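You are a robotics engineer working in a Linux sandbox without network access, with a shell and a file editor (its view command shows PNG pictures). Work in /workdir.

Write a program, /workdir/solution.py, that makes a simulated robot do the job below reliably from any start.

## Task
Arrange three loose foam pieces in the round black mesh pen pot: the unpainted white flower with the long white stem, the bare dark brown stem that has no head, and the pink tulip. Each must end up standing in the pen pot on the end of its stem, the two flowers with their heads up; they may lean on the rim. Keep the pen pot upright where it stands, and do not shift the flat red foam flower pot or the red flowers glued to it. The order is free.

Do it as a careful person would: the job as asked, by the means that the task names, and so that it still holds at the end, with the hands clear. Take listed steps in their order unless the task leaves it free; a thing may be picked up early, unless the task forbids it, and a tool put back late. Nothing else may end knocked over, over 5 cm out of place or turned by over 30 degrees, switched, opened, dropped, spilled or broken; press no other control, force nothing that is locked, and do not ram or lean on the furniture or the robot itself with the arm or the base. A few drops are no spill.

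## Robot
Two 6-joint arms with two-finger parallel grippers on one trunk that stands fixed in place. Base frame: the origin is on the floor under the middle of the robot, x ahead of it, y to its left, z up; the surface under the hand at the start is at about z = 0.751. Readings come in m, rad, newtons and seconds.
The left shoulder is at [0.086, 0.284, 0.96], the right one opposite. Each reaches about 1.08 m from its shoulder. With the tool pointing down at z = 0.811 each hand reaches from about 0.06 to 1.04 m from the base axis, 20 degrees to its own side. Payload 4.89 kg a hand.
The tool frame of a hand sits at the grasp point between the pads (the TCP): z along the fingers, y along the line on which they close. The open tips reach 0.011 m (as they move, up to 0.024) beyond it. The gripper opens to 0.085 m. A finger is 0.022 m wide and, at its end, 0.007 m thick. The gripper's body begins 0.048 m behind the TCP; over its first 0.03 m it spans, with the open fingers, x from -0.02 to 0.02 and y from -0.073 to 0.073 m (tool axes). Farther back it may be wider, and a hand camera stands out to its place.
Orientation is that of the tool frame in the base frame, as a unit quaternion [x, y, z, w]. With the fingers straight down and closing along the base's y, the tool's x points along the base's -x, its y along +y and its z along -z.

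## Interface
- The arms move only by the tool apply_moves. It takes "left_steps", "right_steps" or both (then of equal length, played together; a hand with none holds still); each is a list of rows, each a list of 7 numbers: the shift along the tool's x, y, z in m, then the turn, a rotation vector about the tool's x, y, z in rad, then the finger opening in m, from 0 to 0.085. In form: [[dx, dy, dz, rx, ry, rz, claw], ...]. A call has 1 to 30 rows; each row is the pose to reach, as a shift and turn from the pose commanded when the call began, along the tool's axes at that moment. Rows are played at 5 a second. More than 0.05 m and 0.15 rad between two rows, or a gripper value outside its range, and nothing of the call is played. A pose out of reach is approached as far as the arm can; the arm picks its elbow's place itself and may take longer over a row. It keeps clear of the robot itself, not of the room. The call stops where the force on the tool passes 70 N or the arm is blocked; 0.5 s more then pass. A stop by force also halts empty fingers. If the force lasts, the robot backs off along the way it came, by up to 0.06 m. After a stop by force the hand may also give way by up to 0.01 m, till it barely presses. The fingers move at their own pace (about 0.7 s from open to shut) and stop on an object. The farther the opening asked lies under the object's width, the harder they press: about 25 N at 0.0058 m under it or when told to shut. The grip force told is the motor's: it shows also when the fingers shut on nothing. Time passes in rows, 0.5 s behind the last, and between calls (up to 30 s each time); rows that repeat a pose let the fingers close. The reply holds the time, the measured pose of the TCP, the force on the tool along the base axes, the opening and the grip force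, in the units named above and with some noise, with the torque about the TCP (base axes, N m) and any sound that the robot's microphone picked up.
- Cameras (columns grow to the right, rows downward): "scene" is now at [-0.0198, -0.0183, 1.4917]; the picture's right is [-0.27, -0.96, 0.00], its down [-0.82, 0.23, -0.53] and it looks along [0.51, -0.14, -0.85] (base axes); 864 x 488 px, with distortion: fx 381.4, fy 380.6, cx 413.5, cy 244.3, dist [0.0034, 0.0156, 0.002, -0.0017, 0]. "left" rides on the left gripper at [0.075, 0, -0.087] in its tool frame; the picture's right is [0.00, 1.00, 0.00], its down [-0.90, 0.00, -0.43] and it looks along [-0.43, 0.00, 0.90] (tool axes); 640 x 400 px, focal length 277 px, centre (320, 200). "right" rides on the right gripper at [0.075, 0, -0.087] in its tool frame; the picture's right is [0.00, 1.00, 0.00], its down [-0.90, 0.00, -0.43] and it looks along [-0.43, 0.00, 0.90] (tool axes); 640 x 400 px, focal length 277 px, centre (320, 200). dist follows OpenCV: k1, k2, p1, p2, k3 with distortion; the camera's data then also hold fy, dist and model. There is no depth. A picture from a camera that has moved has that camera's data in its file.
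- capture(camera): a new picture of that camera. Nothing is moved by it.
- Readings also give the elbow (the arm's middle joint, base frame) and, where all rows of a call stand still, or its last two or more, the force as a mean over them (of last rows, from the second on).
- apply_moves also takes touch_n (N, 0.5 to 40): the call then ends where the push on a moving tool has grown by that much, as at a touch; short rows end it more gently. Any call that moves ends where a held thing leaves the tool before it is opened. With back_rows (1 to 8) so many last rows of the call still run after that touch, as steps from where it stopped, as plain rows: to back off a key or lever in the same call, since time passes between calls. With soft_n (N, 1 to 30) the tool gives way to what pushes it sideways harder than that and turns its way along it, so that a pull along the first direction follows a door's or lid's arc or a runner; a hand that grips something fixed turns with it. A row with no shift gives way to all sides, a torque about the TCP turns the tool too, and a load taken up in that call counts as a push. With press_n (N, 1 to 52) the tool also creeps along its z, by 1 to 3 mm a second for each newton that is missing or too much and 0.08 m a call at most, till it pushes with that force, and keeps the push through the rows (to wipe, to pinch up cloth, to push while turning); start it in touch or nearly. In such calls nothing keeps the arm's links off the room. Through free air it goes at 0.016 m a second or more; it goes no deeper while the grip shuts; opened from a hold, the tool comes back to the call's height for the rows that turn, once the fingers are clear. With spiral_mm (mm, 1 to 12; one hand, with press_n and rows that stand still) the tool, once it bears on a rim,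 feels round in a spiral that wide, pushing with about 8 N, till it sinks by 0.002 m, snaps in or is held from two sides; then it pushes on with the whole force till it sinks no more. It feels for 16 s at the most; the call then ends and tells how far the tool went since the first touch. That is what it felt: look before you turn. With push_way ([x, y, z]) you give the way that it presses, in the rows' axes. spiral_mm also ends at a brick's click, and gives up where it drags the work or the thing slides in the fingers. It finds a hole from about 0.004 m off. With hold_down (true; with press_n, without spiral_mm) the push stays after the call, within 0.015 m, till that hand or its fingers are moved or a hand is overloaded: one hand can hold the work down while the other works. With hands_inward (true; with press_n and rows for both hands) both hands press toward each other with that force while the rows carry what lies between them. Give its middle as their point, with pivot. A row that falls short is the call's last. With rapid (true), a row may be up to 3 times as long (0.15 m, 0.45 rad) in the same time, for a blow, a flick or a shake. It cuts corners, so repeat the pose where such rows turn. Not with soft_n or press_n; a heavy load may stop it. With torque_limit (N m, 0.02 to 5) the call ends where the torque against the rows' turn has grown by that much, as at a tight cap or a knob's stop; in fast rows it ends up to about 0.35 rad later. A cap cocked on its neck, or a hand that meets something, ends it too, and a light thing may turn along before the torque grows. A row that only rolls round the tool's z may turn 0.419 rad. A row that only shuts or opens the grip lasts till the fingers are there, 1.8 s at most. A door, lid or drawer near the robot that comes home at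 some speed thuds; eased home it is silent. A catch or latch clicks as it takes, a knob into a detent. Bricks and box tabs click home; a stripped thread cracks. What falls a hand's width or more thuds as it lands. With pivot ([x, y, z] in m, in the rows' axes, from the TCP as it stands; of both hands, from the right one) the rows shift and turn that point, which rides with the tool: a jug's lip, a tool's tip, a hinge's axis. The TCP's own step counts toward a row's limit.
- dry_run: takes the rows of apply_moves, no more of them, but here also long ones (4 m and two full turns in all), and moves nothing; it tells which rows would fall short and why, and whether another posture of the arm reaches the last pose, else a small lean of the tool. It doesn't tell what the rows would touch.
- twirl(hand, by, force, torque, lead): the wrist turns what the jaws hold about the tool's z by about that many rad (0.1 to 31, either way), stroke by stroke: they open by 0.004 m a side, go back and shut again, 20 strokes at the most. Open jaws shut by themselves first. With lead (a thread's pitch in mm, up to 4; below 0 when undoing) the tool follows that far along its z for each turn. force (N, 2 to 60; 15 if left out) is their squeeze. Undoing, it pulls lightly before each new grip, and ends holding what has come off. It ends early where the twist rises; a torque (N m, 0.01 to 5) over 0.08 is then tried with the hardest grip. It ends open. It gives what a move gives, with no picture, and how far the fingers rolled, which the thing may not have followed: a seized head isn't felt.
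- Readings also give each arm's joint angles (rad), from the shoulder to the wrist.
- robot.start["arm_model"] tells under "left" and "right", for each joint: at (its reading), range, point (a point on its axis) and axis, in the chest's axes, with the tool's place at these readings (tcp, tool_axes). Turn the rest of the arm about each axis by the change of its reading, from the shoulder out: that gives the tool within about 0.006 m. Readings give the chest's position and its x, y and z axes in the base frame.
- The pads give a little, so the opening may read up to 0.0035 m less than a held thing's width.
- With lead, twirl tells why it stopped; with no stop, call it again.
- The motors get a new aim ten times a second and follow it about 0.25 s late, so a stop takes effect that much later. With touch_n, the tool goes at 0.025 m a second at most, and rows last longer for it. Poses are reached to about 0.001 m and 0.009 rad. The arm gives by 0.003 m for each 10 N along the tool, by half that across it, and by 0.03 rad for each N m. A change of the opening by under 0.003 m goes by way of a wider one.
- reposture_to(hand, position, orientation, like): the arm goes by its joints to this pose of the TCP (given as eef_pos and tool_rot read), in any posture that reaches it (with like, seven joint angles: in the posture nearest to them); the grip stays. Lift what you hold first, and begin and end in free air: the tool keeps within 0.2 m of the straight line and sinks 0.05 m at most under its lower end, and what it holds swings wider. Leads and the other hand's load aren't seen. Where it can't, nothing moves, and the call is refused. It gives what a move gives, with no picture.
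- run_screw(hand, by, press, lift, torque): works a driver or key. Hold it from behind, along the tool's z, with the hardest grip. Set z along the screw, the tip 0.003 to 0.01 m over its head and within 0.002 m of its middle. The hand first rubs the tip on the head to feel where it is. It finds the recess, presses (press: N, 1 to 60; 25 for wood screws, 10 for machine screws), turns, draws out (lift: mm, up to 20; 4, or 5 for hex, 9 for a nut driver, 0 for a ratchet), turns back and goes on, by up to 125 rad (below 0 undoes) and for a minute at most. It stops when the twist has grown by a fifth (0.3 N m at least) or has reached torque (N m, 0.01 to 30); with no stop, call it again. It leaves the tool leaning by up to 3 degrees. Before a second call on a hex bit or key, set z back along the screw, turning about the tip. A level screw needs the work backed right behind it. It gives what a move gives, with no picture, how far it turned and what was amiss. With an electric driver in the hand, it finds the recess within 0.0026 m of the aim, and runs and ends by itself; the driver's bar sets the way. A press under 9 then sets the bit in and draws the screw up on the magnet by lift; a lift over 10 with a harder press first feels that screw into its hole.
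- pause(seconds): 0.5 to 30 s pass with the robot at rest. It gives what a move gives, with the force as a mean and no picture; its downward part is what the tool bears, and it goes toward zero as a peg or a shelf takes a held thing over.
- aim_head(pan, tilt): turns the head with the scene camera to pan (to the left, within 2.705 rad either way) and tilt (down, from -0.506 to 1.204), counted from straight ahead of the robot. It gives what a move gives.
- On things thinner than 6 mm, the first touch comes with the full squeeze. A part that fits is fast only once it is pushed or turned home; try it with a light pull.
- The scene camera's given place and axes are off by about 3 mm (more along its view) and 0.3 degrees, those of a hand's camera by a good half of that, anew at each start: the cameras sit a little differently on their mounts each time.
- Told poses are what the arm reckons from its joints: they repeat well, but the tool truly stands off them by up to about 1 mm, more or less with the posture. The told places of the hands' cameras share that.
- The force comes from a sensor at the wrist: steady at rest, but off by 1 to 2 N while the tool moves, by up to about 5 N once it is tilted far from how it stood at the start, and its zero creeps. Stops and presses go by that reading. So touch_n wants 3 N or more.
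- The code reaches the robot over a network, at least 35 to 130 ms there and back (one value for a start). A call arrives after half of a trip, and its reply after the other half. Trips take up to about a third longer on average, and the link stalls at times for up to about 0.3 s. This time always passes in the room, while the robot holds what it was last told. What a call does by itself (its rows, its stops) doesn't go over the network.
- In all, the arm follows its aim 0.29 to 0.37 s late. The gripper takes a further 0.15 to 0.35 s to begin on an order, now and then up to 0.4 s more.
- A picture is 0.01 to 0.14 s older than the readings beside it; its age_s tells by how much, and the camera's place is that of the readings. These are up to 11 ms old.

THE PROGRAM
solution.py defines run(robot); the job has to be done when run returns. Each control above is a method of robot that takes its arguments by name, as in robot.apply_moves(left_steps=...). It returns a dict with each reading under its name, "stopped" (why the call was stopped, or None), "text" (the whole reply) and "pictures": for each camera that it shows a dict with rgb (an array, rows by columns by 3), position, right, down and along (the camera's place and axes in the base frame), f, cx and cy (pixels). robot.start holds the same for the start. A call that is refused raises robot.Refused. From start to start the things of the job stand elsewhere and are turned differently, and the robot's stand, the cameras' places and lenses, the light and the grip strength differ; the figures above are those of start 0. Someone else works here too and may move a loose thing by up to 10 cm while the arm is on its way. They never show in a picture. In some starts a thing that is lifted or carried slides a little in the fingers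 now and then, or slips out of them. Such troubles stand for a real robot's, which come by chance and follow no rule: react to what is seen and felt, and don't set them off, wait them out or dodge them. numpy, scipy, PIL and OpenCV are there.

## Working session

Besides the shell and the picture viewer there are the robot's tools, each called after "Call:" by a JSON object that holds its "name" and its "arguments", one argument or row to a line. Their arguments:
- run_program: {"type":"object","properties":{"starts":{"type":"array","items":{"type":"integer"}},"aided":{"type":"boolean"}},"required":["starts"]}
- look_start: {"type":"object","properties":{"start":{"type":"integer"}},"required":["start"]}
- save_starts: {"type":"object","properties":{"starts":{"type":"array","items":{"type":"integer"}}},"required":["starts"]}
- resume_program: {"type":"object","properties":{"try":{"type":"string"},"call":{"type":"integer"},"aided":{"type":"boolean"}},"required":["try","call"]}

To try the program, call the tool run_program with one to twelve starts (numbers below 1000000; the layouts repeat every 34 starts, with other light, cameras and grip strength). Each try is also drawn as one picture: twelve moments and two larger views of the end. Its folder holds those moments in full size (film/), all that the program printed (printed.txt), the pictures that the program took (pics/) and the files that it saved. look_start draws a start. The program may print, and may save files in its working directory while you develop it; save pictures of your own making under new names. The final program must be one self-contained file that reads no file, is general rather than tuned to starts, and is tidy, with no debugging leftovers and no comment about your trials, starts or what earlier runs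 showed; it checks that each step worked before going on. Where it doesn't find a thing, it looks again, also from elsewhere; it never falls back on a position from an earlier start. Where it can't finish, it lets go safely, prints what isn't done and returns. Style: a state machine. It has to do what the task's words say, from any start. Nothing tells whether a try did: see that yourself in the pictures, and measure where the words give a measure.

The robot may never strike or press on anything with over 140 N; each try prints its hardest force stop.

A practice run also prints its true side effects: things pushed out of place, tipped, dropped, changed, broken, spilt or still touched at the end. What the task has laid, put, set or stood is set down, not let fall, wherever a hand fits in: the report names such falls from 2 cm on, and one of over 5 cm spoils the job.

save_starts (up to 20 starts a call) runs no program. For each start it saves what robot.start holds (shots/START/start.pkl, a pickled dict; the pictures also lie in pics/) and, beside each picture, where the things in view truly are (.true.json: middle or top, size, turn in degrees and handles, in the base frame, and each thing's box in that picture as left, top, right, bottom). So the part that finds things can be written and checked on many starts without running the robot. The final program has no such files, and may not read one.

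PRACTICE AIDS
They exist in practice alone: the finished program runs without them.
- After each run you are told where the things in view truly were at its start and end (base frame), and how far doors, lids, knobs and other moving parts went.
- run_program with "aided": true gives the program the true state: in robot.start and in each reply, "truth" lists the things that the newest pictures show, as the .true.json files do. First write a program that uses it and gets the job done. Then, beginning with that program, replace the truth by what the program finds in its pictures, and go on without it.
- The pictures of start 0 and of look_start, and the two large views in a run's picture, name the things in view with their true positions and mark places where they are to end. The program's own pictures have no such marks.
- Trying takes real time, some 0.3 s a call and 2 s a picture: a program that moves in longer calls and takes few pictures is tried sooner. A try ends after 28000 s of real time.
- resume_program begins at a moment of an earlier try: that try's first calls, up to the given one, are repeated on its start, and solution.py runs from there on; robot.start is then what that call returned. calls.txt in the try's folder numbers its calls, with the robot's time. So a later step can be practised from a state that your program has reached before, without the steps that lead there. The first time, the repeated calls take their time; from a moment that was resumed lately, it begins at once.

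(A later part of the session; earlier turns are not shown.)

View /workdir/dev/z.png

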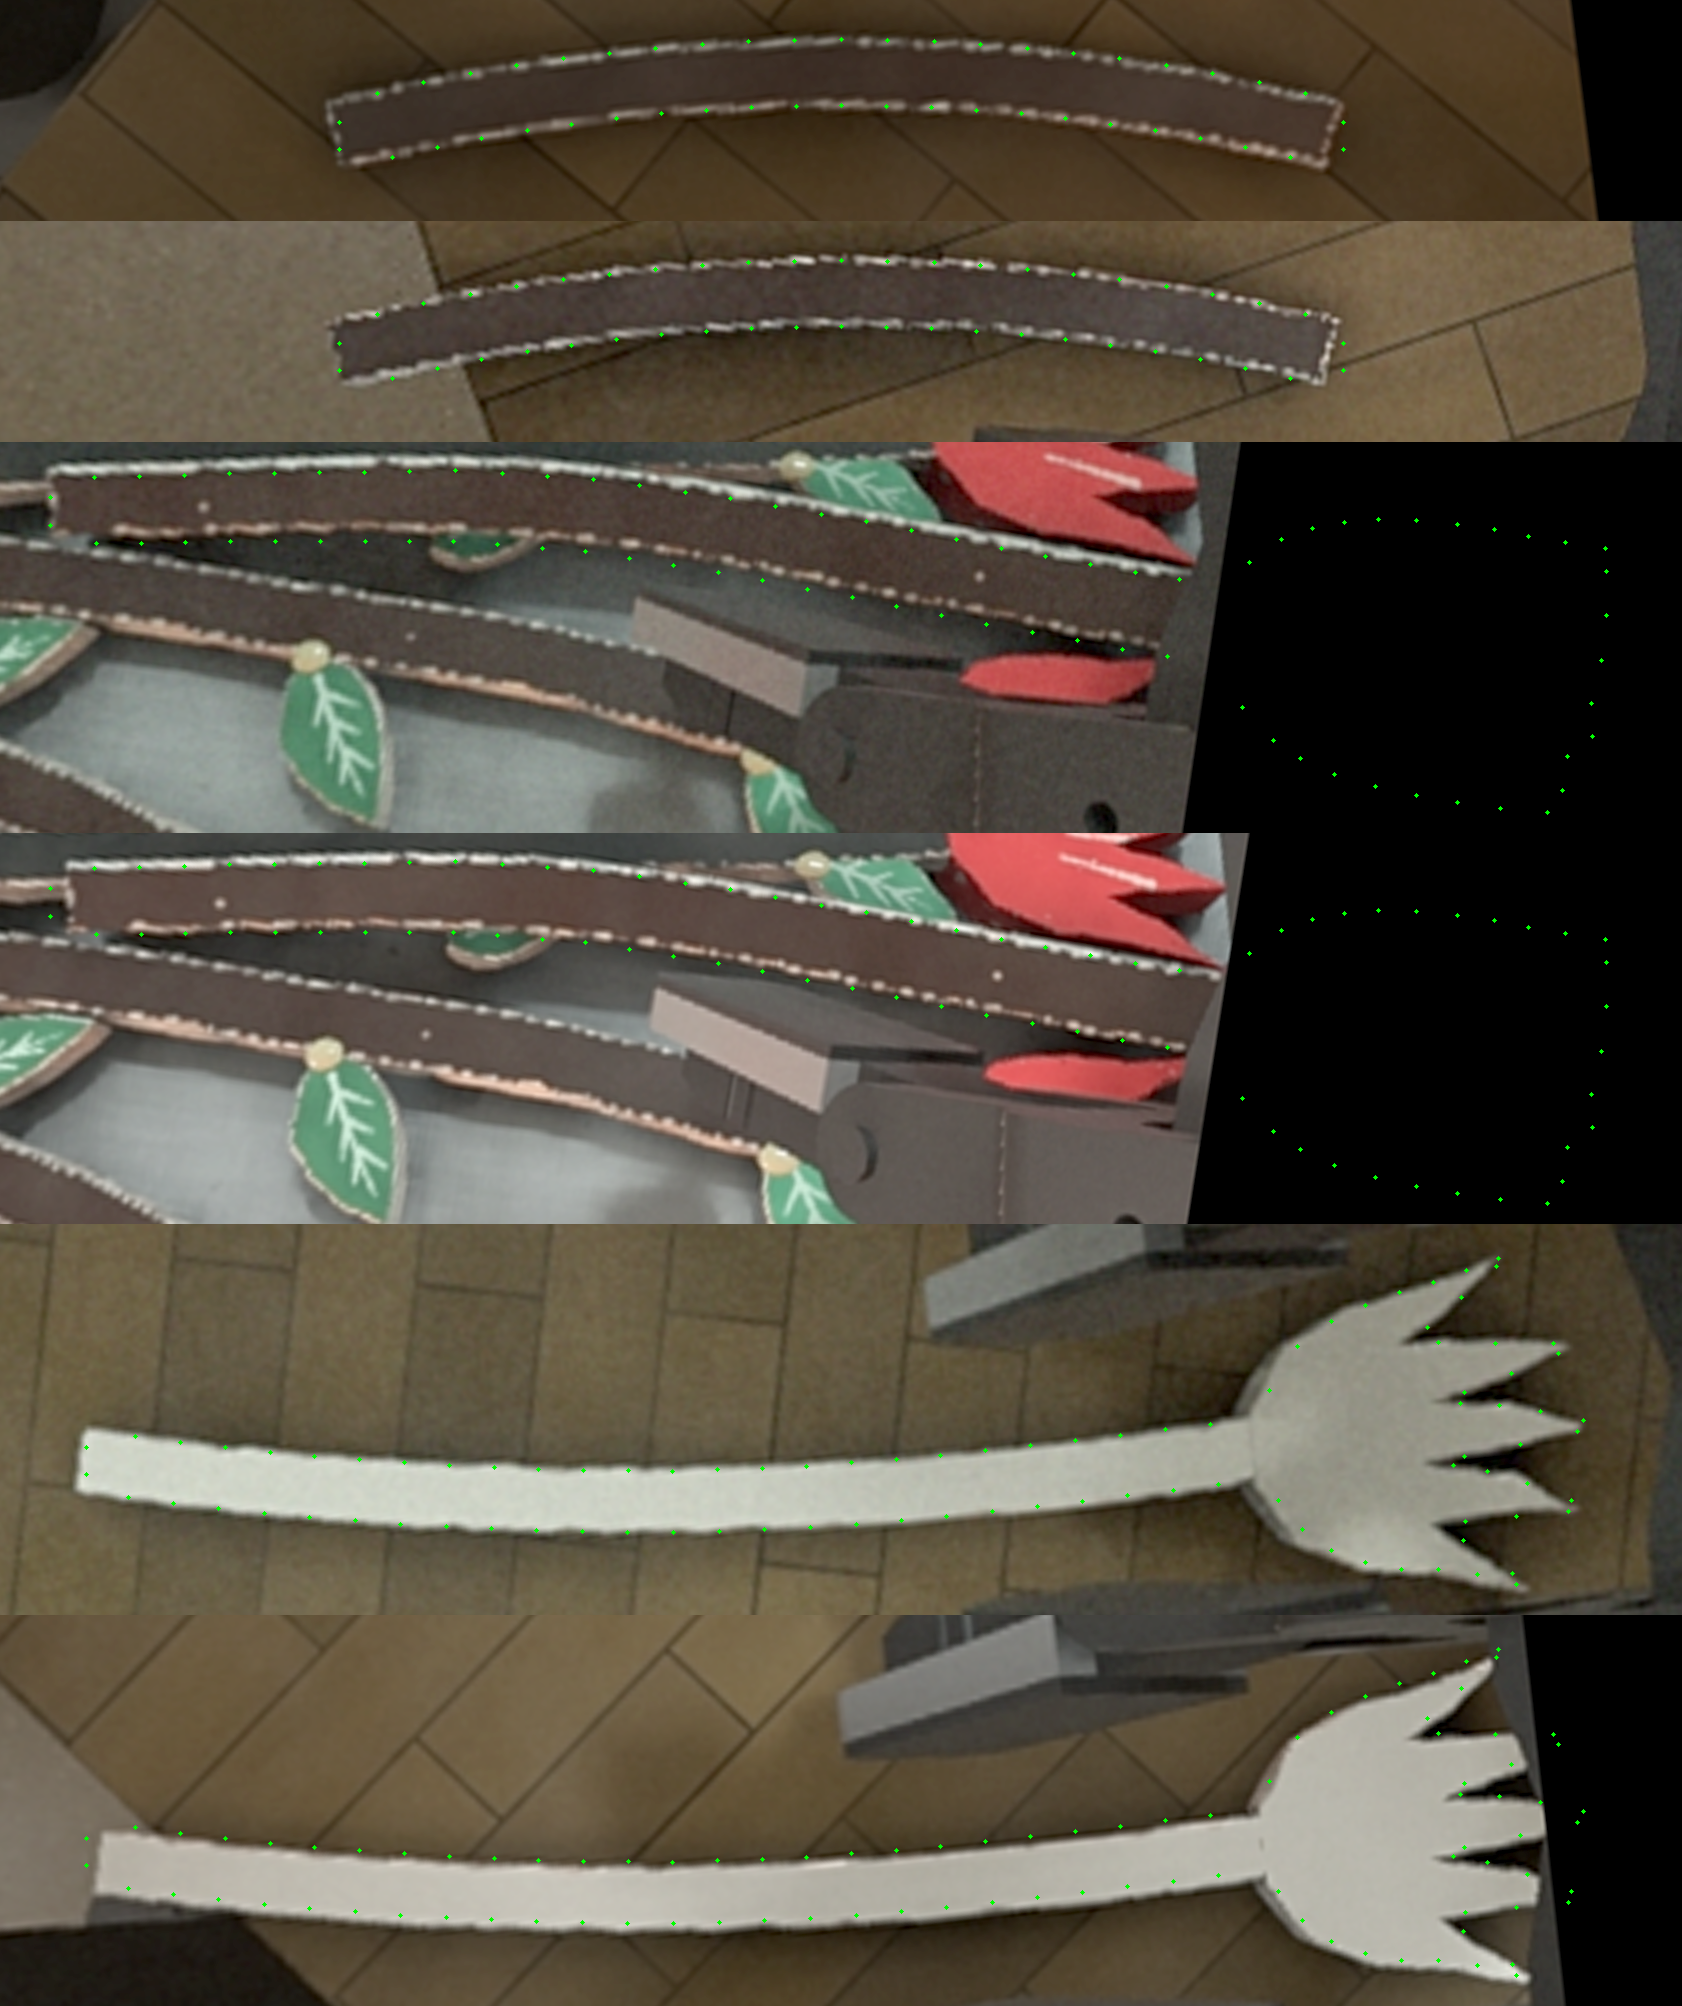

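```bash
cd /workdir/dev; wc -l p*.py tracing.txt; cat p1_base.py
```

```text
  258 p1_base.py
  318 p2_vision.py
  128 p3_arms.py
  320 p4_plan.py
  363 p5_job.py
   65 tracing.txt
 1452 total
"""Stand a pink tulip, a white flower and a bare brown stem in a mesh pen pot.

Each piece is found by fitting its outline to the pictures and is gripped gently by
its stem. Over the pot the free hand's camera measures how it sits in the fingers.
It is then lowered beside the pieces already there, leant on the rim and let go.
The state machine is the class Job at the end of the file.

Lengths are in m, angles in rad, and a pose is a 4 x 4 matrix (or a stack of them).
"""
from collections import namedtuple
from contextlib import contextmanager
from dataclasses import dataclass, field
from enum import Enum, auto
from itertools import product

import cv2
import numpy as np
from numpy.linalg import inv, norm
from scipy.spatial.transform import Rotation

SIDES = ("left", "right")
X, Y, Z = np.eye(3)

TABLE = 0.750
CLUTTER_TOP = TABLE + 0.105
POT_FLOOR = TABLE + 0.004
POT_RIM = TABLE + 0.098
POT_INSIDE = 0.037
POT_OUTSIDE = 0.040

WIDE_OPEN = 0.085
FINGER_HALF_WIDTH = 0.011

RANDOM = np.random.default_rng(0)


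# ---------------------------------------------------------------------- geometry

def unit(v):
    return v / np.maximum(norm(v, axis=-1, keepdims=True), 1e-12)


def dot(a, b):
    return np.sum(a * b, axis=-1)


def heading(angle):
    """Level unit vector at this angle from the x axis."""
    return np.stack([np.cos(angle), np.sin(angle), np.zeros_like(angle)], -1)


def rotation(vector):
    vector = np.asarray(vector, float)
    return Rotation.from_rotvec(vector.reshape(-1, 3)).as_matrix().reshape(*vector.shape, 3)


def turn_of(poses):
    """Rotation vector of each pose."""
    turns = Rotation.from_matrix(poses[..., :3, :3].reshape(-1, 3, 3)).as_rotvec()
    return turns.reshape(*poses.shape[:-2], 3)


def pose_of(axes, place=(0, 0, 0)):
    place = np.asarray(place, float)
    poses = np.zeros(np.broadcast_shapes(axes.shape[:-2], place.shape[:-1]) + (4, 4))
    poses[..., :3, :3], poses[..., :3, 3], poses[..., 3, 3] = axes, place, 1
    return poses


def shift(by):
    return pose_of(np.eye(3), by)


def carry(poses, points):
    """Points (n, 3) given in the frame of each pose, as (..., n, 3) in the outer frame."""
    return points @ np.swapaxes(poses[..., :3, :3], -1, -2) + poses[..., None, :3, 3]


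def between(start, end, step=0.04, turn=0.11):
    """Evenly spaced poses from just after start up to end."""
    change = inv(start) @ end
    slide, twist = change[:3, 3], turn_of(change)
    count = int(max(norm(slide) / step, norm(twist) / turn)) + 1
    share = np.arange(1, count + 1)[:, None] / count
    return start @ pose_of(rotation(share * twist), share * slide)


def through(poses, step=0.04, turn=0.11):
    """A finely spaced path that starts after the first pose and visits the others."""
    return np.concatenate([between(a, b, step, turn) for a, b in zip(poses, poses[1:])])


class Balls(namedtuple("Balls", "centres radii")):
    """A solid as a union of balls: centres (..., n, 3) and radii (n)."""

    def part(self, which):
        return Balls(self.centres[..., which, :], self.radii[which])

    def at(self, poses):
        return Balls(carry(poses, self.centres), self.radii)

    @staticmethod
    def union(solids):
        return Balls(np.concatenate([s.centres for s in solids], -2),
                     np.concatenate([s.radii for s in solids]))

    def lowest(self):
        return np.min(self.centres[..., 2] - self.radii, -1)

    def gap(self, other):
        a, b = self.centres.astype(np.float32), other.centres.astype(np.float32)
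        squares = a @ np.swapaxes(-2 * b, -1, -2)
        squares += dot(a, a)[..., :, None]
        squares += dot(b, b)[..., None, :]
        apart = np.sqrt(np.abs(squares)) - other.radii.astype(np.float32)
        return np.min(apart.min(-1) - self.radii, -1)

    def gap_to_pot(self, pot):
        beside = norm(self.centres[..., :2] - pot[:2], axis=-1) - POT_OUTSIDE
        above = self.centres[..., 2] - POT_RIM
        outside = np.hypot(np.maximum(beside, 0), np.maximum(above, 0))
        return np.min(outside + np.minimum(np.maximum(beside, above), 0) - self.radii, -1)


def climb(score, spread, rounds=14, crowd=160):
    """Maximise score(steps) near the zero step by the cross-entropy method."""
    spread = np.asarray(spread, float)
    middle, scatter = np.zeros(len(spread)), np.eye(len(spread))
    for number in range(rounds):
        tried = RANDOM.multivariate_normal(middle, scatter, crowd * (3 if number < 2 else 1))
        best = tried[np.argsort(-score(tried * spread))[:crowd // 8]]
        scatter = 0.25 * scatter + 0.75 * (best - middle).T @ (best - middle) / len(best)
        middle = best.mean(0)
    return middle * spread


# ------------------------------------------------------------------------ shapes

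PALE, PAINT, PINK, MESH, WOOD = range(5)    # the colour cues of a View
STALK, FOOT, TOP = range(3)                 # the parts of an outline
FLIPS = pose_of(rotation(np.pi * np.array([0 * Z, Z, X, Y])))    # the last two: face down


class Shape:
    """A flat foam cut-out: x runs from foot to top, z out of the front face.

    It is given in mm: the stem as rows of (x, y, width), the head as a polygon, and the
    places for a grip as values of x.
    """

    def __init__(self, name, stem, thickness, front, grips, head=(), head_cue=PALE):
        self.name, self.front, self.head_cue = name, front, head_cue
        self.stem = np.array(stem) / 1000
        self.head = np.array([(x, y, 0) for x, y in head]).reshape(-1, 3) / 1000
        self.thickness = thickness / 1000
        self.grips = np.array(grips) / 1000
        first, last = self.stem[[0, -1], 0]
        self.stations = np.linspace(first, last, round((last - first) / 0.01) + 1)
        self.spine = self.middle(self.stations)
        self.symmetries = FLIPS[:1] if len(head) else FLIPS[[0, 3]]
        self.ends = [(first, -self.tangent(first), FOOT)]
        if not len(head):
            self.ends.append((last, self.tangent(last), TOP))
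        self.balls = self._fill()
        self.outline = self._trace()

    def middle(self, x):
        return np.stack([x, np.interp(x, *self.stem[:, :2].T), np.zeros_like(x)], -1)

    def width(self, x):
        return np.interp(x, *self.stem[:, ::2].T)

    def tangent(self, x):
        ends = np.clip([x - 0.012, x + 0.012], *self.stem[[0, -1], 0])
        return unit(self.middle(ends[1]) - self.middle(ends[0]))

    def stance(self):
        """The pose with the foot at the origin, the lower stem upright and its bend toward x."""
        up = unit(self.spine[11] - self.spine[0])
        across = unit(np.cross(up, self.spine[-1] - self.spine[0]))
        return inv(pose_of(np.c_[np.cross(across, up), across, up], self.spine[0]))

    def _fill(self):
        stalk = Balls(self.spine, self.width(self.stations) / 2)
        if not len(self.head):
            return stalk
        centre = (self.head.min(0) + self.head.max(0)) / 2
        ring = np.vstack([centre + 0.7 * (self.head[::2] - centre), centre])
        return Balls.union([stalk, Balls(ring, np.full(len(ring), 0.013))])

    def _trace(self):
        """Outline samples: points, outward normals, room behind the edge, weights, parts."""
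        samples = []
        for x, side in product(self.stations[1:-1], (1, -1)):
            out = side * np.cross(Z, self.tangent(x))
            samples.append((self.middle(x) + out * self.width(x) / 2, out, self.width(x), 1, STALK))
        for (x, way, part), across in product(self.ends, (-0.003, 0.003)):
            samples.append((self.middle(x) + across * Y, way, 0.03, 2.5, part))
        for a, b in zip(self.head, self.head[1:]):
            count = int(norm(b - a) / 0.014) + 1
            for share in (np.arange(count) + 0.5) / count:
                samples.append((a + share * (b - a), np.cross(Z, unit(b - a)), 0.012, 0.7, TOP))
        return [np.array(column) for column in zip(*samples)]

    def probes(self, eye, focal):
        """Point pairs that straddle the edges which show from this eye (shape's frame).

        Returns inner points, outer points, the cue that should be stronger at the inner
        one, weights and parts.
        """
        points, normals, room, weights, parts = self.outline
        in_head = (parts == TOP) & bool(len(self.head))
        face_cues = np.where(in_head, self.head_cue, self.front if eye[2] > 0 else PALE)
        flank_cues = np.where(in_head, self.head_cue, PALE)
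        plain = face_cues == flank_cues
        points = points + np.copysign(self.thickness / 2, eye[2]) * Z
        rays = eye - points
        pixel = norm(rays, axis=1) / focal
        across = unit(np.cross(np.cross(Z, normals), rays))
        across *= np.where(dot(across, normals) < 0, -1, 1)[:, None]
        face = room * dot(across, normals)
        depth = self.thickness * np.abs(across[:, 2])
        flank = depth * (dot(rays, normals) > 0)
        edges = [(plain * flank, 1, face + plain * depth, face_cues),
                 (flank, 1, ~plain * flank, flank_cues),
                 (0 * flank, -1, ~plain * flank, flank_cues)]
        pairs = []
        for (offset, way, band, cues), share in product(edges, (0, 0.2, 0.42)):
            edge = points + offset[:, None] * across
            reach = way * np.maximum(share * band, 0.9 * pixel)[:, None] * across
            pairs.append((edge - reach, edge + reach, cues,
                          weights * np.clip(band / pixel / 3 - 0.4, 0, 1), parts))
        columns = [np.concatenate(column) for column in zip(*pairs)]
        return [column[columns[3] > 0] for column in columns]


TULIP = Shape(
    "pink tulip", thickness=12, front=PAINT, head_cue=PINK, grips=(-18, 10),
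    stem=[(-174, 27.8, 14.5), (-130, 28.7, 15), (-85, 29, 15.5), (-55, 26.9, 16),
          (-25, 22.4, 16.5), (5, 17, 17), (35, 11, 17), (65, 5.6, 17), (83, 2.9, 17)],
    head=[(86, 12.5), (93.5, 20.6), (107, 25.1), (122, 26.3), (140, 24.5), (155, 21.5),
          (172.4, 19.1), (164.3, 10.1), (172.4, -0.4), (162, -9.4), (168, -19.6),
          (157, -28.3), (160.4, -38.8), (140, -37), (122, -34), (104, -28.6), (92, -20.5),
          (84.5, -10)])
WHITE_FLOWER = Shape(
    "white flower", thickness=10, front=PALE, grips=(30, 55, -5),
    stem=[(-166, -9.1, 13.5), (-130, -13.6, 13.5), (-100, -16, 13.5), (-70, -17.5, 13.5),
          (-40, -18.1, 13.5), (-10, -17.2, 13.5), (20, -14.8, 13.5), (50, -11.5, 13.5),
          (92, -6.4, 13.5)],
    head=[(92, 0.5), (96.5, 12.5), (104, 20), (119, 27), (134, 31.4), (148, 37), (125, 17),
          (163, 16.7), (132, 3.8), (149, 3), (168, -1.3), (131, -9.4), (146, -12),
          (165.5, -19.6), (131.6, -23), (153, -37.3), (135.5, -33), (119, -32.8),
          (104, -27.4), (93.5, -14.5)])
BROWN_STEM = Shape(
    "brown stem", thickness=10, front=PAINT, grips=(60, 80),
    stem=[(x, 14 * (1 - (x / 110.5) ** 2), 14.5) for x in np.linspace(-110.5, 110.5, 13)])
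```

```bash
cd /workdir/dev; cat p2_vision.py
```

```text
# ------------------------------------------------------------------------ vision

Sighting = namedtuple("Sighting", "rating pose")
UNSEEN = Sighting(0.0, None)
GLIMPSED, RECOGNISED = 0.25, 0.4    # ratings of a sighting
STALK_SEEN, POT_SEEN = 0.22, 0.12   # least contrasts


def blocked(rays, body):
    """Which unit rays from the origin meet the body; balls round the origin do not count."""
    grazing = dot(body.centres, body.centres) - body.radii ** 2
    grazing = np.sqrt(np.where(grazing > 0, grazing, np.inf))
    return (rays @ np.swapaxes(body.centres, -1, -2) > grazing[..., None, :]).any(-1)


class View:
    """A picture as maps of colour cues, with the robot's own body blanked out.

    The cues are made of logarithms and are only compared between neighbouring points,
    so exposure, shade and colour cast cancel.
    """

    def __init__(self, picture, mount_error=(0, 0, 0), body=None):
        self.axes = np.array([picture["right"], picture["down"], picture["along"]], float)
        self.eye = np.array(picture["position"], float) + np.asarray(mount_error) @ self.axes
        self.focal = np.array([picture["f"], picture.get("fy", picture["f"])])
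        self.centre = np.array([picture["cx"], picture["cy"]]) - 0.5
        self.lens = np.array(picture.get("dist", np.zeros(5)), float)
        smooth = cv2.GaussianBlur(np.asarray(picture["rgb"], np.float32), (0, 0), 0.6)
        red, green, blue = cv2.split(np.log(smooth + 6))
        light, warm, cool = (red + green + blue) / 3, red - green, blue - green
        yellow = warm / 2 - cool
        rosy = np.clip(5 * warm - 1.7, 0, 1) * np.clip((light - 3.5) / 0.6, 0, 1)
        self.cues = np.stack([
            (0.3 * green + 0.7 * blue) / 0.55,
            (np.minimum(warm + cool, 0.12) - 0.12 * light - 0.15 * np.maximum(warm, 0.45)) / 0.2,
            rosy * np.clip(cool - 0.2 * warm + 0.14, 0, 0.35) / 0.09,
            (-yellow - 0.25 * light) / 0.35,
            np.clip((yellow - 0.15) / 0.2, 0, 1) * (warm < 0.55)])
        self.cues[:, [0, -1]] = np.nan
        if body is not None:
            self._blank(body)

    def _blank(self, body, cell=4):
        rows, columns = self.cues.shape[1:]
        pixels = np.mgrid[cell / 2:columns:cell, cell / 2:rows:cell].T
        ideal = cv2.undistortPoints(((pixels - self.centre) / self.focal).reshape(-1, 1, 2),
                                    np.eye(3), self.lens)[:, 0]
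        rays = unit(np.c_[ideal, np.ones(len(ideal))]) @ self.axes
        hidden = blocked(rays, body.at(shift(-self.eye))).reshape(pixels.shape[:2]).astype(np.uint8)
        self.cues[:, cv2.resize(hidden, (columns, rows)) > 0] = np.nan

    def pixels(self, points):
        local = ((points - self.eye) @ self.axes.T).astype(np.float32)
        depth = np.maximum(local[..., 2], 1e-4)
        x, y = np.clip(local[..., 0] / depth, -2, 2), np.clip(local[..., 1] / depth, -2, 2)
        if self.lens.any():
            k1, k2, p1, p2, k3 = self.lens.tolist()
            r2 = np.minimum(x * x + y * y, 3)
            radial = 1 + r2 * (k1 + r2 * (k2 + r2 * k3))
            x, y = (x * radial + 2 * p1 * x * y + p2 * (r2 + 2 * x * x),
                    y * radial + p1 * (r2 + 2 * y * y) + 2 * p2 * x * y)
        (fx, fy), (cx, cy) = self.focal.tolist(), self.centre.tolist()
        return fx * x + cx, fy * y + cy

    def cue_at(self, points, cue):
        """The cue (one, or one a column) where points (a, b, 3) show; NaN out of sight."""
        rows, columns = self.cues.shape[1:]
        u, v = self.pixels(points)
        v = np.clip(v, 0, rows - 1) + np.asarray(cue, np.float32) * np.float32(rows)
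        return cv2.remap(self.cues.reshape(-1, columns), u, v, cv2.INTER_LINEAR, borderValue=np.nan)

    def contrast(self, poses, inner, outer, cues):
        """For each pose and pair, from -1 to 1: is the cue stronger at the inner point?"""
        return np.tanh(self.cue_at(carry(poses, inner), cues) - self.cue_at(carry(poses, outer), cues))


def mean_shown(values, weights):
    """Weighted mean of the values that are not NaN, or NaN if too few are left."""
    shown = ~np.isnan(values)
    if weights[shown].sum() <= 0.2 * weights.sum():
        return np.nan
    return np.average(values[shown], weights=weights[shown])


def find_mount_error(picture, tool):
    """How far a hand camera sits from its told place, from the edges of the open pads."""
    (near, far), (back, tip) = (0.0443, 0.0494), (-0.0265, 0.0078)
    edges = [(y, z, way, 0) for y, way in ((near, -1), (far, 1))
             for z in np.linspace(back + 0.002, tip - 0.002, 6)]
    edges += [(y, z, 0, way) for z, way in ((back, -1.5), (tip, 2))
              for y in np.linspace(near + 0.001, far - 0.001, 4)]
    points, reach = np.array([[(FINGER_HALF_WIDTH, side * y, z), (0, side * size * dy, size * dz)]
                              for (y, z, dy, dz), side, size
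                              in product(edges, (1, -1), (0.0003, 0.001))]).swapaxes(0, 1)
    view = View(picture)

    def score(errors):
        found = view.contrast(shift(-errors @ view.axes) @ tool, points - reach, points + reach, PALE)
        return np.abs(np.nan_to_num(found)).mean(1)

    errors = np.array([climb(score, (0.0015, 0.0015, 0.0025)) for _ in range(3)])
    return errors[np.argmax(score(errors))]


def sight_piece(view, shape, centre, radius, flip):
    """Likely level poses of a shape within radius of centre and at its height, best first."""
    cell, half = 0.004, np.array([52, 14])
    ticks = np.arange(-radius - 0.2, radius + 0.2, cell)
    within = np.hypot(*np.meshgrid(ticks, ticks)) < radius

    def stencil(draw, points, *style):
        cells = np.round(carry(flip, points)[:, :2] / cell).astype(np.int32) + half
        return draw(np.zeros(2 * half[::-1] + 1, np.float32), [cells], *style)

    line = stencil(cv2.polylines, shape.spine, False, 1)
    beyond = sum(stencil(cv2.polylines, shape.middle(x) + np.outer((0.008, 0.03), way), False, 1)
                 for x, way, _ in shape.ends)
    stalk = (line - 2 * beyond) / line.sum()
    if len(shape.head):
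        head = stencil(cv2.fillPoly, shape.head, 1)
        ring = cv2.dilate(head, np.ones((5, 5))) - head
        blob = head / head.sum() - ring / ring.sum()

    found = []
    for yaw in np.radians(np.arange(0, 180, 2.5)):
        axes = rotation(yaw * Z)
        grid = centre + ticks[None, :, None] * axes[:, 0] + ticks[:, None, None] * axes[:, 1]
        strip, wood, bloom = (view.cue_at(grid, cue) for cue in
                              (shape.front if flip[2, 2] > 0 else PALE, WOOD, shape.head_cue))
        ridge = np.tanh(strip - np.maximum(np.roll(strip, 4, 0), np.roll(strip, -4, 0)))
        ridge *= 0.4 + 0.6 * np.minimum(np.roll(wood, 6, 0), np.roll(wood, -6, 0))
        ridge = np.maximum(np.nan_to_num(ridge), 0)
        bloom[np.isnan(bloom)] = np.nansum(bloom) / max(np.isfinite(bloom).sum(), 1)
        for way, turned in ((1, FLIPS[0]), (-1, FLIPS[1])):
            response = cv2.filter2D(ridge, -1, stalk[::way, ::way])
            if len(shape.head):
                headed = np.tanh(0.5 * cv2.filter2D(bloom, -1, blob[::way, ::way]))
                response = (response + 0.3) * np.maximum(headed, 0) ** 2
            _, peak, _, (column, row) = cv2.minMaxLoc(response * within)
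            found.append((peak, pose_of(axes, grid[row, column]) @ turned @ flip))

    found.sort(key=lambda entry: -entry[0])
    best = []
    for peak, pose in found:
        if peak > max(0.03, 0.6 * found[0][0]) and all(parted(shape, pose, b) > 0.03 for b in best):
            best.append(pose)
    return best[:5]


def parted(shape, pose, other):
    """The farthest that any point of the shape lies apart in two poses."""
    return norm(carry(pose, shape.balls.centres) - carry(other, shape.balls.centres), axis=-1).max(-1)


def probes_in(view, shape, pose):
    return shape.probes(carry(inv(pose), view.eye[None])[0], view.focal[0])


def match_piece(view, shape, pose):
    """The mean contrast along the stalk, the foot and the top; NaN for a part out of sight."""
    inner, outer, cues, weights, parts = probes_in(view, shape, pose)
    found = view.contrast(pose[None], inner, outer, cues)[0] if len(inner) else weights
    return [mean_shown(found[parts == part], weights[parts == part]) for part in (STALK, FOOT, TOP)]


def rate_stalk(views, shape, pose):
    """The stalk's contrast in the worst of the views that show it."""
    return np.nan_to_num(np.fmin.reduce([match_piece(view, shape, pose)[STALK] for view in views]))


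def rate_outline(views, shape, pose):
    """The mean contrast of all the parts that the views show."""
    found = np.array([match_piece(view, shape, pose) for view in views])
    return np.nan_to_num(mean_shown(found, np.broadcast_to((3, 1, 1), found.shape)))


def rate(views, shape, pose, ends):
    """From 0 to 1, how surely the views show both the stalk and these ends at this pose."""
    clearest = np.nan_to_num(np.fmax.reduce([match_piece(view, shape, pose) for view in views]))
    return np.sqrt(max(rate_stalk(views, shape, pose), 0) * max(clearest[ends].min(), 0))


def fit_piece(views, shape, guess, slide, turn, pivot=(0, 0, 0), tries=2):
    """The pose near guess whose edges suit the views best.

    slide and turn are the expected errors along and about the shape's own axes.
    """
    spread = np.r_[np.broadcast_to(slide, 3), np.broadcast_to(turn, 3)] + 1e-6
    pivot = shift(pivot)

    def moved(pose, steps):
        return pose @ pivot @ pose_of(rotation(steps[..., 3:]), steps[..., :3]) @ inv(pivot)

    def scorer(around):
        probes = [(view, probes_in(view, shape, moved(guess, around))) for view in views]

        def score(steps):
            steps = around + steps
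            poses = moved(guess, steps)
            total = -0.004 * dot(steps / spread, steps / spread)
            for view, (inner, outer, cues, weights, _) in probes:
                if len(inner):
                    found = np.nan_to_num(view.contrast(poses, inner, outer, cues), nan=0.2)
                    total += np.maximum(found, -0.2) @ weights / weights.sum()
            return total
        return score

    results = []
    for _ in range(tries):
        rough = climb(scorer(np.zeros(6)), spread, rounds=9)
        score = scorer(rough)
        fine = climb(score, np.minimum(spread / 2, (0.003, 0.002, 0.002, 0.08, 0.015, 0.015)),
                     rounds=9, crowd=96)
        results.append((score(fine[None])[0], rough + fine))
    return moved(guess, max(results, key=lambda entry: entry[0])[1])


def find_lying(views, shape, centre, radius, any_face, doubted=()):
    """Search round centre for a shape that lies flat on the table or askew on other things."""
    beds = [(TABLE + shape.thickness / 2, (0.005, 0.004, 0), (0, 0, 0.03), 1.0),
            (TABLE + 0.048, (0.006, 0.006, 0.01), (0.3, 0.06, 0.04), 0.92)]
    if any_face:
        beds.append((TABLE + 0.025, (0.008, 0.008, 0.012), (0.3, 0.15, 0.05), 0.92))
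    ends, best = [TOP] if len(shape.head) else [FOOT, TOP], UNSEEN
    for (height, slide, turn, weight), flip in product(beds, FLIPS[[0, 2][:1 + any_face]]):
        for guess in sight_piece(views[-1], shape, np.r_[centre[:2], height], radius, flip):
            pose = fit_piece(views, shape, guess, slide, turn, tries=len(views))
            doubts = sum(norm((pose - other)[:2, 3]) < 0.05 for other in doubted)
            rating = weight * 0.75 ** doubts * rate(views, shape, pose, ends)
            if rating > best.rating:
                best = Sighting(rating, pose)
    return best


def fit_held(views, shape, guess, station, slack=1):
    """The pose of a gripped shape, which can slide and swivel between the pads."""
    return fit_piece(views, shape, guess, (0.005 * slack, 0.0008, 0.002), (0.05, 0.06 * slack, 0.015),
                     shape.middle(station), tries=2 * slack)


def lower_end(shape, pose):
    """The middle of the end that the shape would stand on, and the part opposite."""
    foot, top = carry(pose, shape.spine[[0, -1]])
    return (top, FOOT) if top[2] < foot[2] and not len(shape.head) else (foot, TOP)


def find_standing(views, shape, guess, pot):
    """Search for a shape that has settled in the pot, ever farther from where it was left."""
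    foot, upper = lower_end(shape, guess)
    pivot = shape.spine[8 if upper == TOP else -9]
    best = UNSEEN
    for attempt in range(30):
        wild = min(attempt / 12, 1)
        swing = shift(pot) @ pose_of(rotation(RANDOM.normal(0, 0.04 * attempt) * Z)) @ shift(-pot)
        along = unit(guess[:3, 3] - foot)
        sink = rotation(unit(np.cross(Z, along)) * wild * RANDOM.uniform() * (0.65 - np.arccos(along[2])))
        twist = rotation(RANDOM.normal(0, 0.7 * wild) * along)
        start = swing @ shift(foot) @ pose_of(sink @ twist) @ shift(-foot) @ guess
        pose = fit_piece(views, shape, start, (0.005, 0.006, 0.006), (0.3, 0.08, 0.08), pivot, tries=1)
        pose = fit_piece(views, shape, pose, (0.008, 0.002, 0.002), (0.3, 0.02, 0.02), pivot, tries=1)
        rating = rate(views, shape, pose, [upper])
        if rating > best.rating:
            best = Sighting(rating, pose)
        if attempt >= 3 and best.rating > 0.7 - 0.015 * attempt:
            break
    return best


def pot_contrast(view, places):
    """Contrast at the edge of the pot's dark floor and on both sides of its rim."""
    ring = heading(np.linspace(0, 2 * np.pi, 28, endpoint=False))
    rim = (POT_OUTSIDE - 0.0012, POT_RIM - TABLE - 0.002)
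    pairs = [((POT_OUTSIDE - reach, 0.003), (POT_OUTSIDE + 0.001 + reach, 0.003))
             for reach in (0.001, 0.004, 0.009)]
    pairs += [(rim, (rim[0] + reach, rim[1])) for reach in (-0.005, 0.003, 0.007)]
    inner, outer = (np.concatenate([radius * ring + height * Z for radius, height in side])
                    for side in zip(*pairs))
    return view.contrast(shift(places), inner, outer, MESH)


def match_pot(view, place):
    found = pot_contrast(view, place[None])[0]
    return np.nan_to_num(mean_shown(found, np.ones(len(found))))


def fit_pot(views, guess, slide):
    def score(steps):
        places = guess + steps @ [X, Y]
        return sum(np.nan_to_num(pot_contrast(view, places)).mean(1) for view in views)
    return guess + climb(score, (slide, slide), rounds=8, crowd=64) @ [X, Y]


def sight_pot(view, centre, radius):
    """Likely places of the pot within radius of centre, best first."""
    ticks = np.arange(-radius, radius, 0.006)
    grid = np.stack(np.meshgrid(centre[0] + ticks, centre[1] + ticks, TABLE), -1)[:, :, 0]
    scores = np.concatenate([np.nan_to_num(pot_contrast(view, row)).mean(1) for row in grid])
    places, best = grid.reshape(-1, 3), []
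    while len(best) < 3 and scores.max() > POT_SEEN:
        best.append(fit_pot([view], places[np.argmax(scores)], 0.004))
        scores[norm(places - best[-1], axis=1) < 0.06] = 0
    return sorted(best, key=lambda place: -match_pot(view, place))


def find_pot_near(views, guess):
    """The pot's place at or near the guess, or None unless all the views show it."""
    places = [fit_pot(views, place, 0.004) for place in [guess, *sight_pot(views[-1], guess, 0.13)]]
    scores = np.array([min(match_pot(view, place) for view in views) for place in places])
    scores[0] *= 1.3
    return places[scores.argmax()] if scores.max() > POT_SEEN else None


def pot_points(place):
    ring = place + POT_OUTSIDE * heading(np.arange(4) * np.pi / 2)
    return np.r_[ring, ring + (POT_RIM - TABLE) * Z]
```

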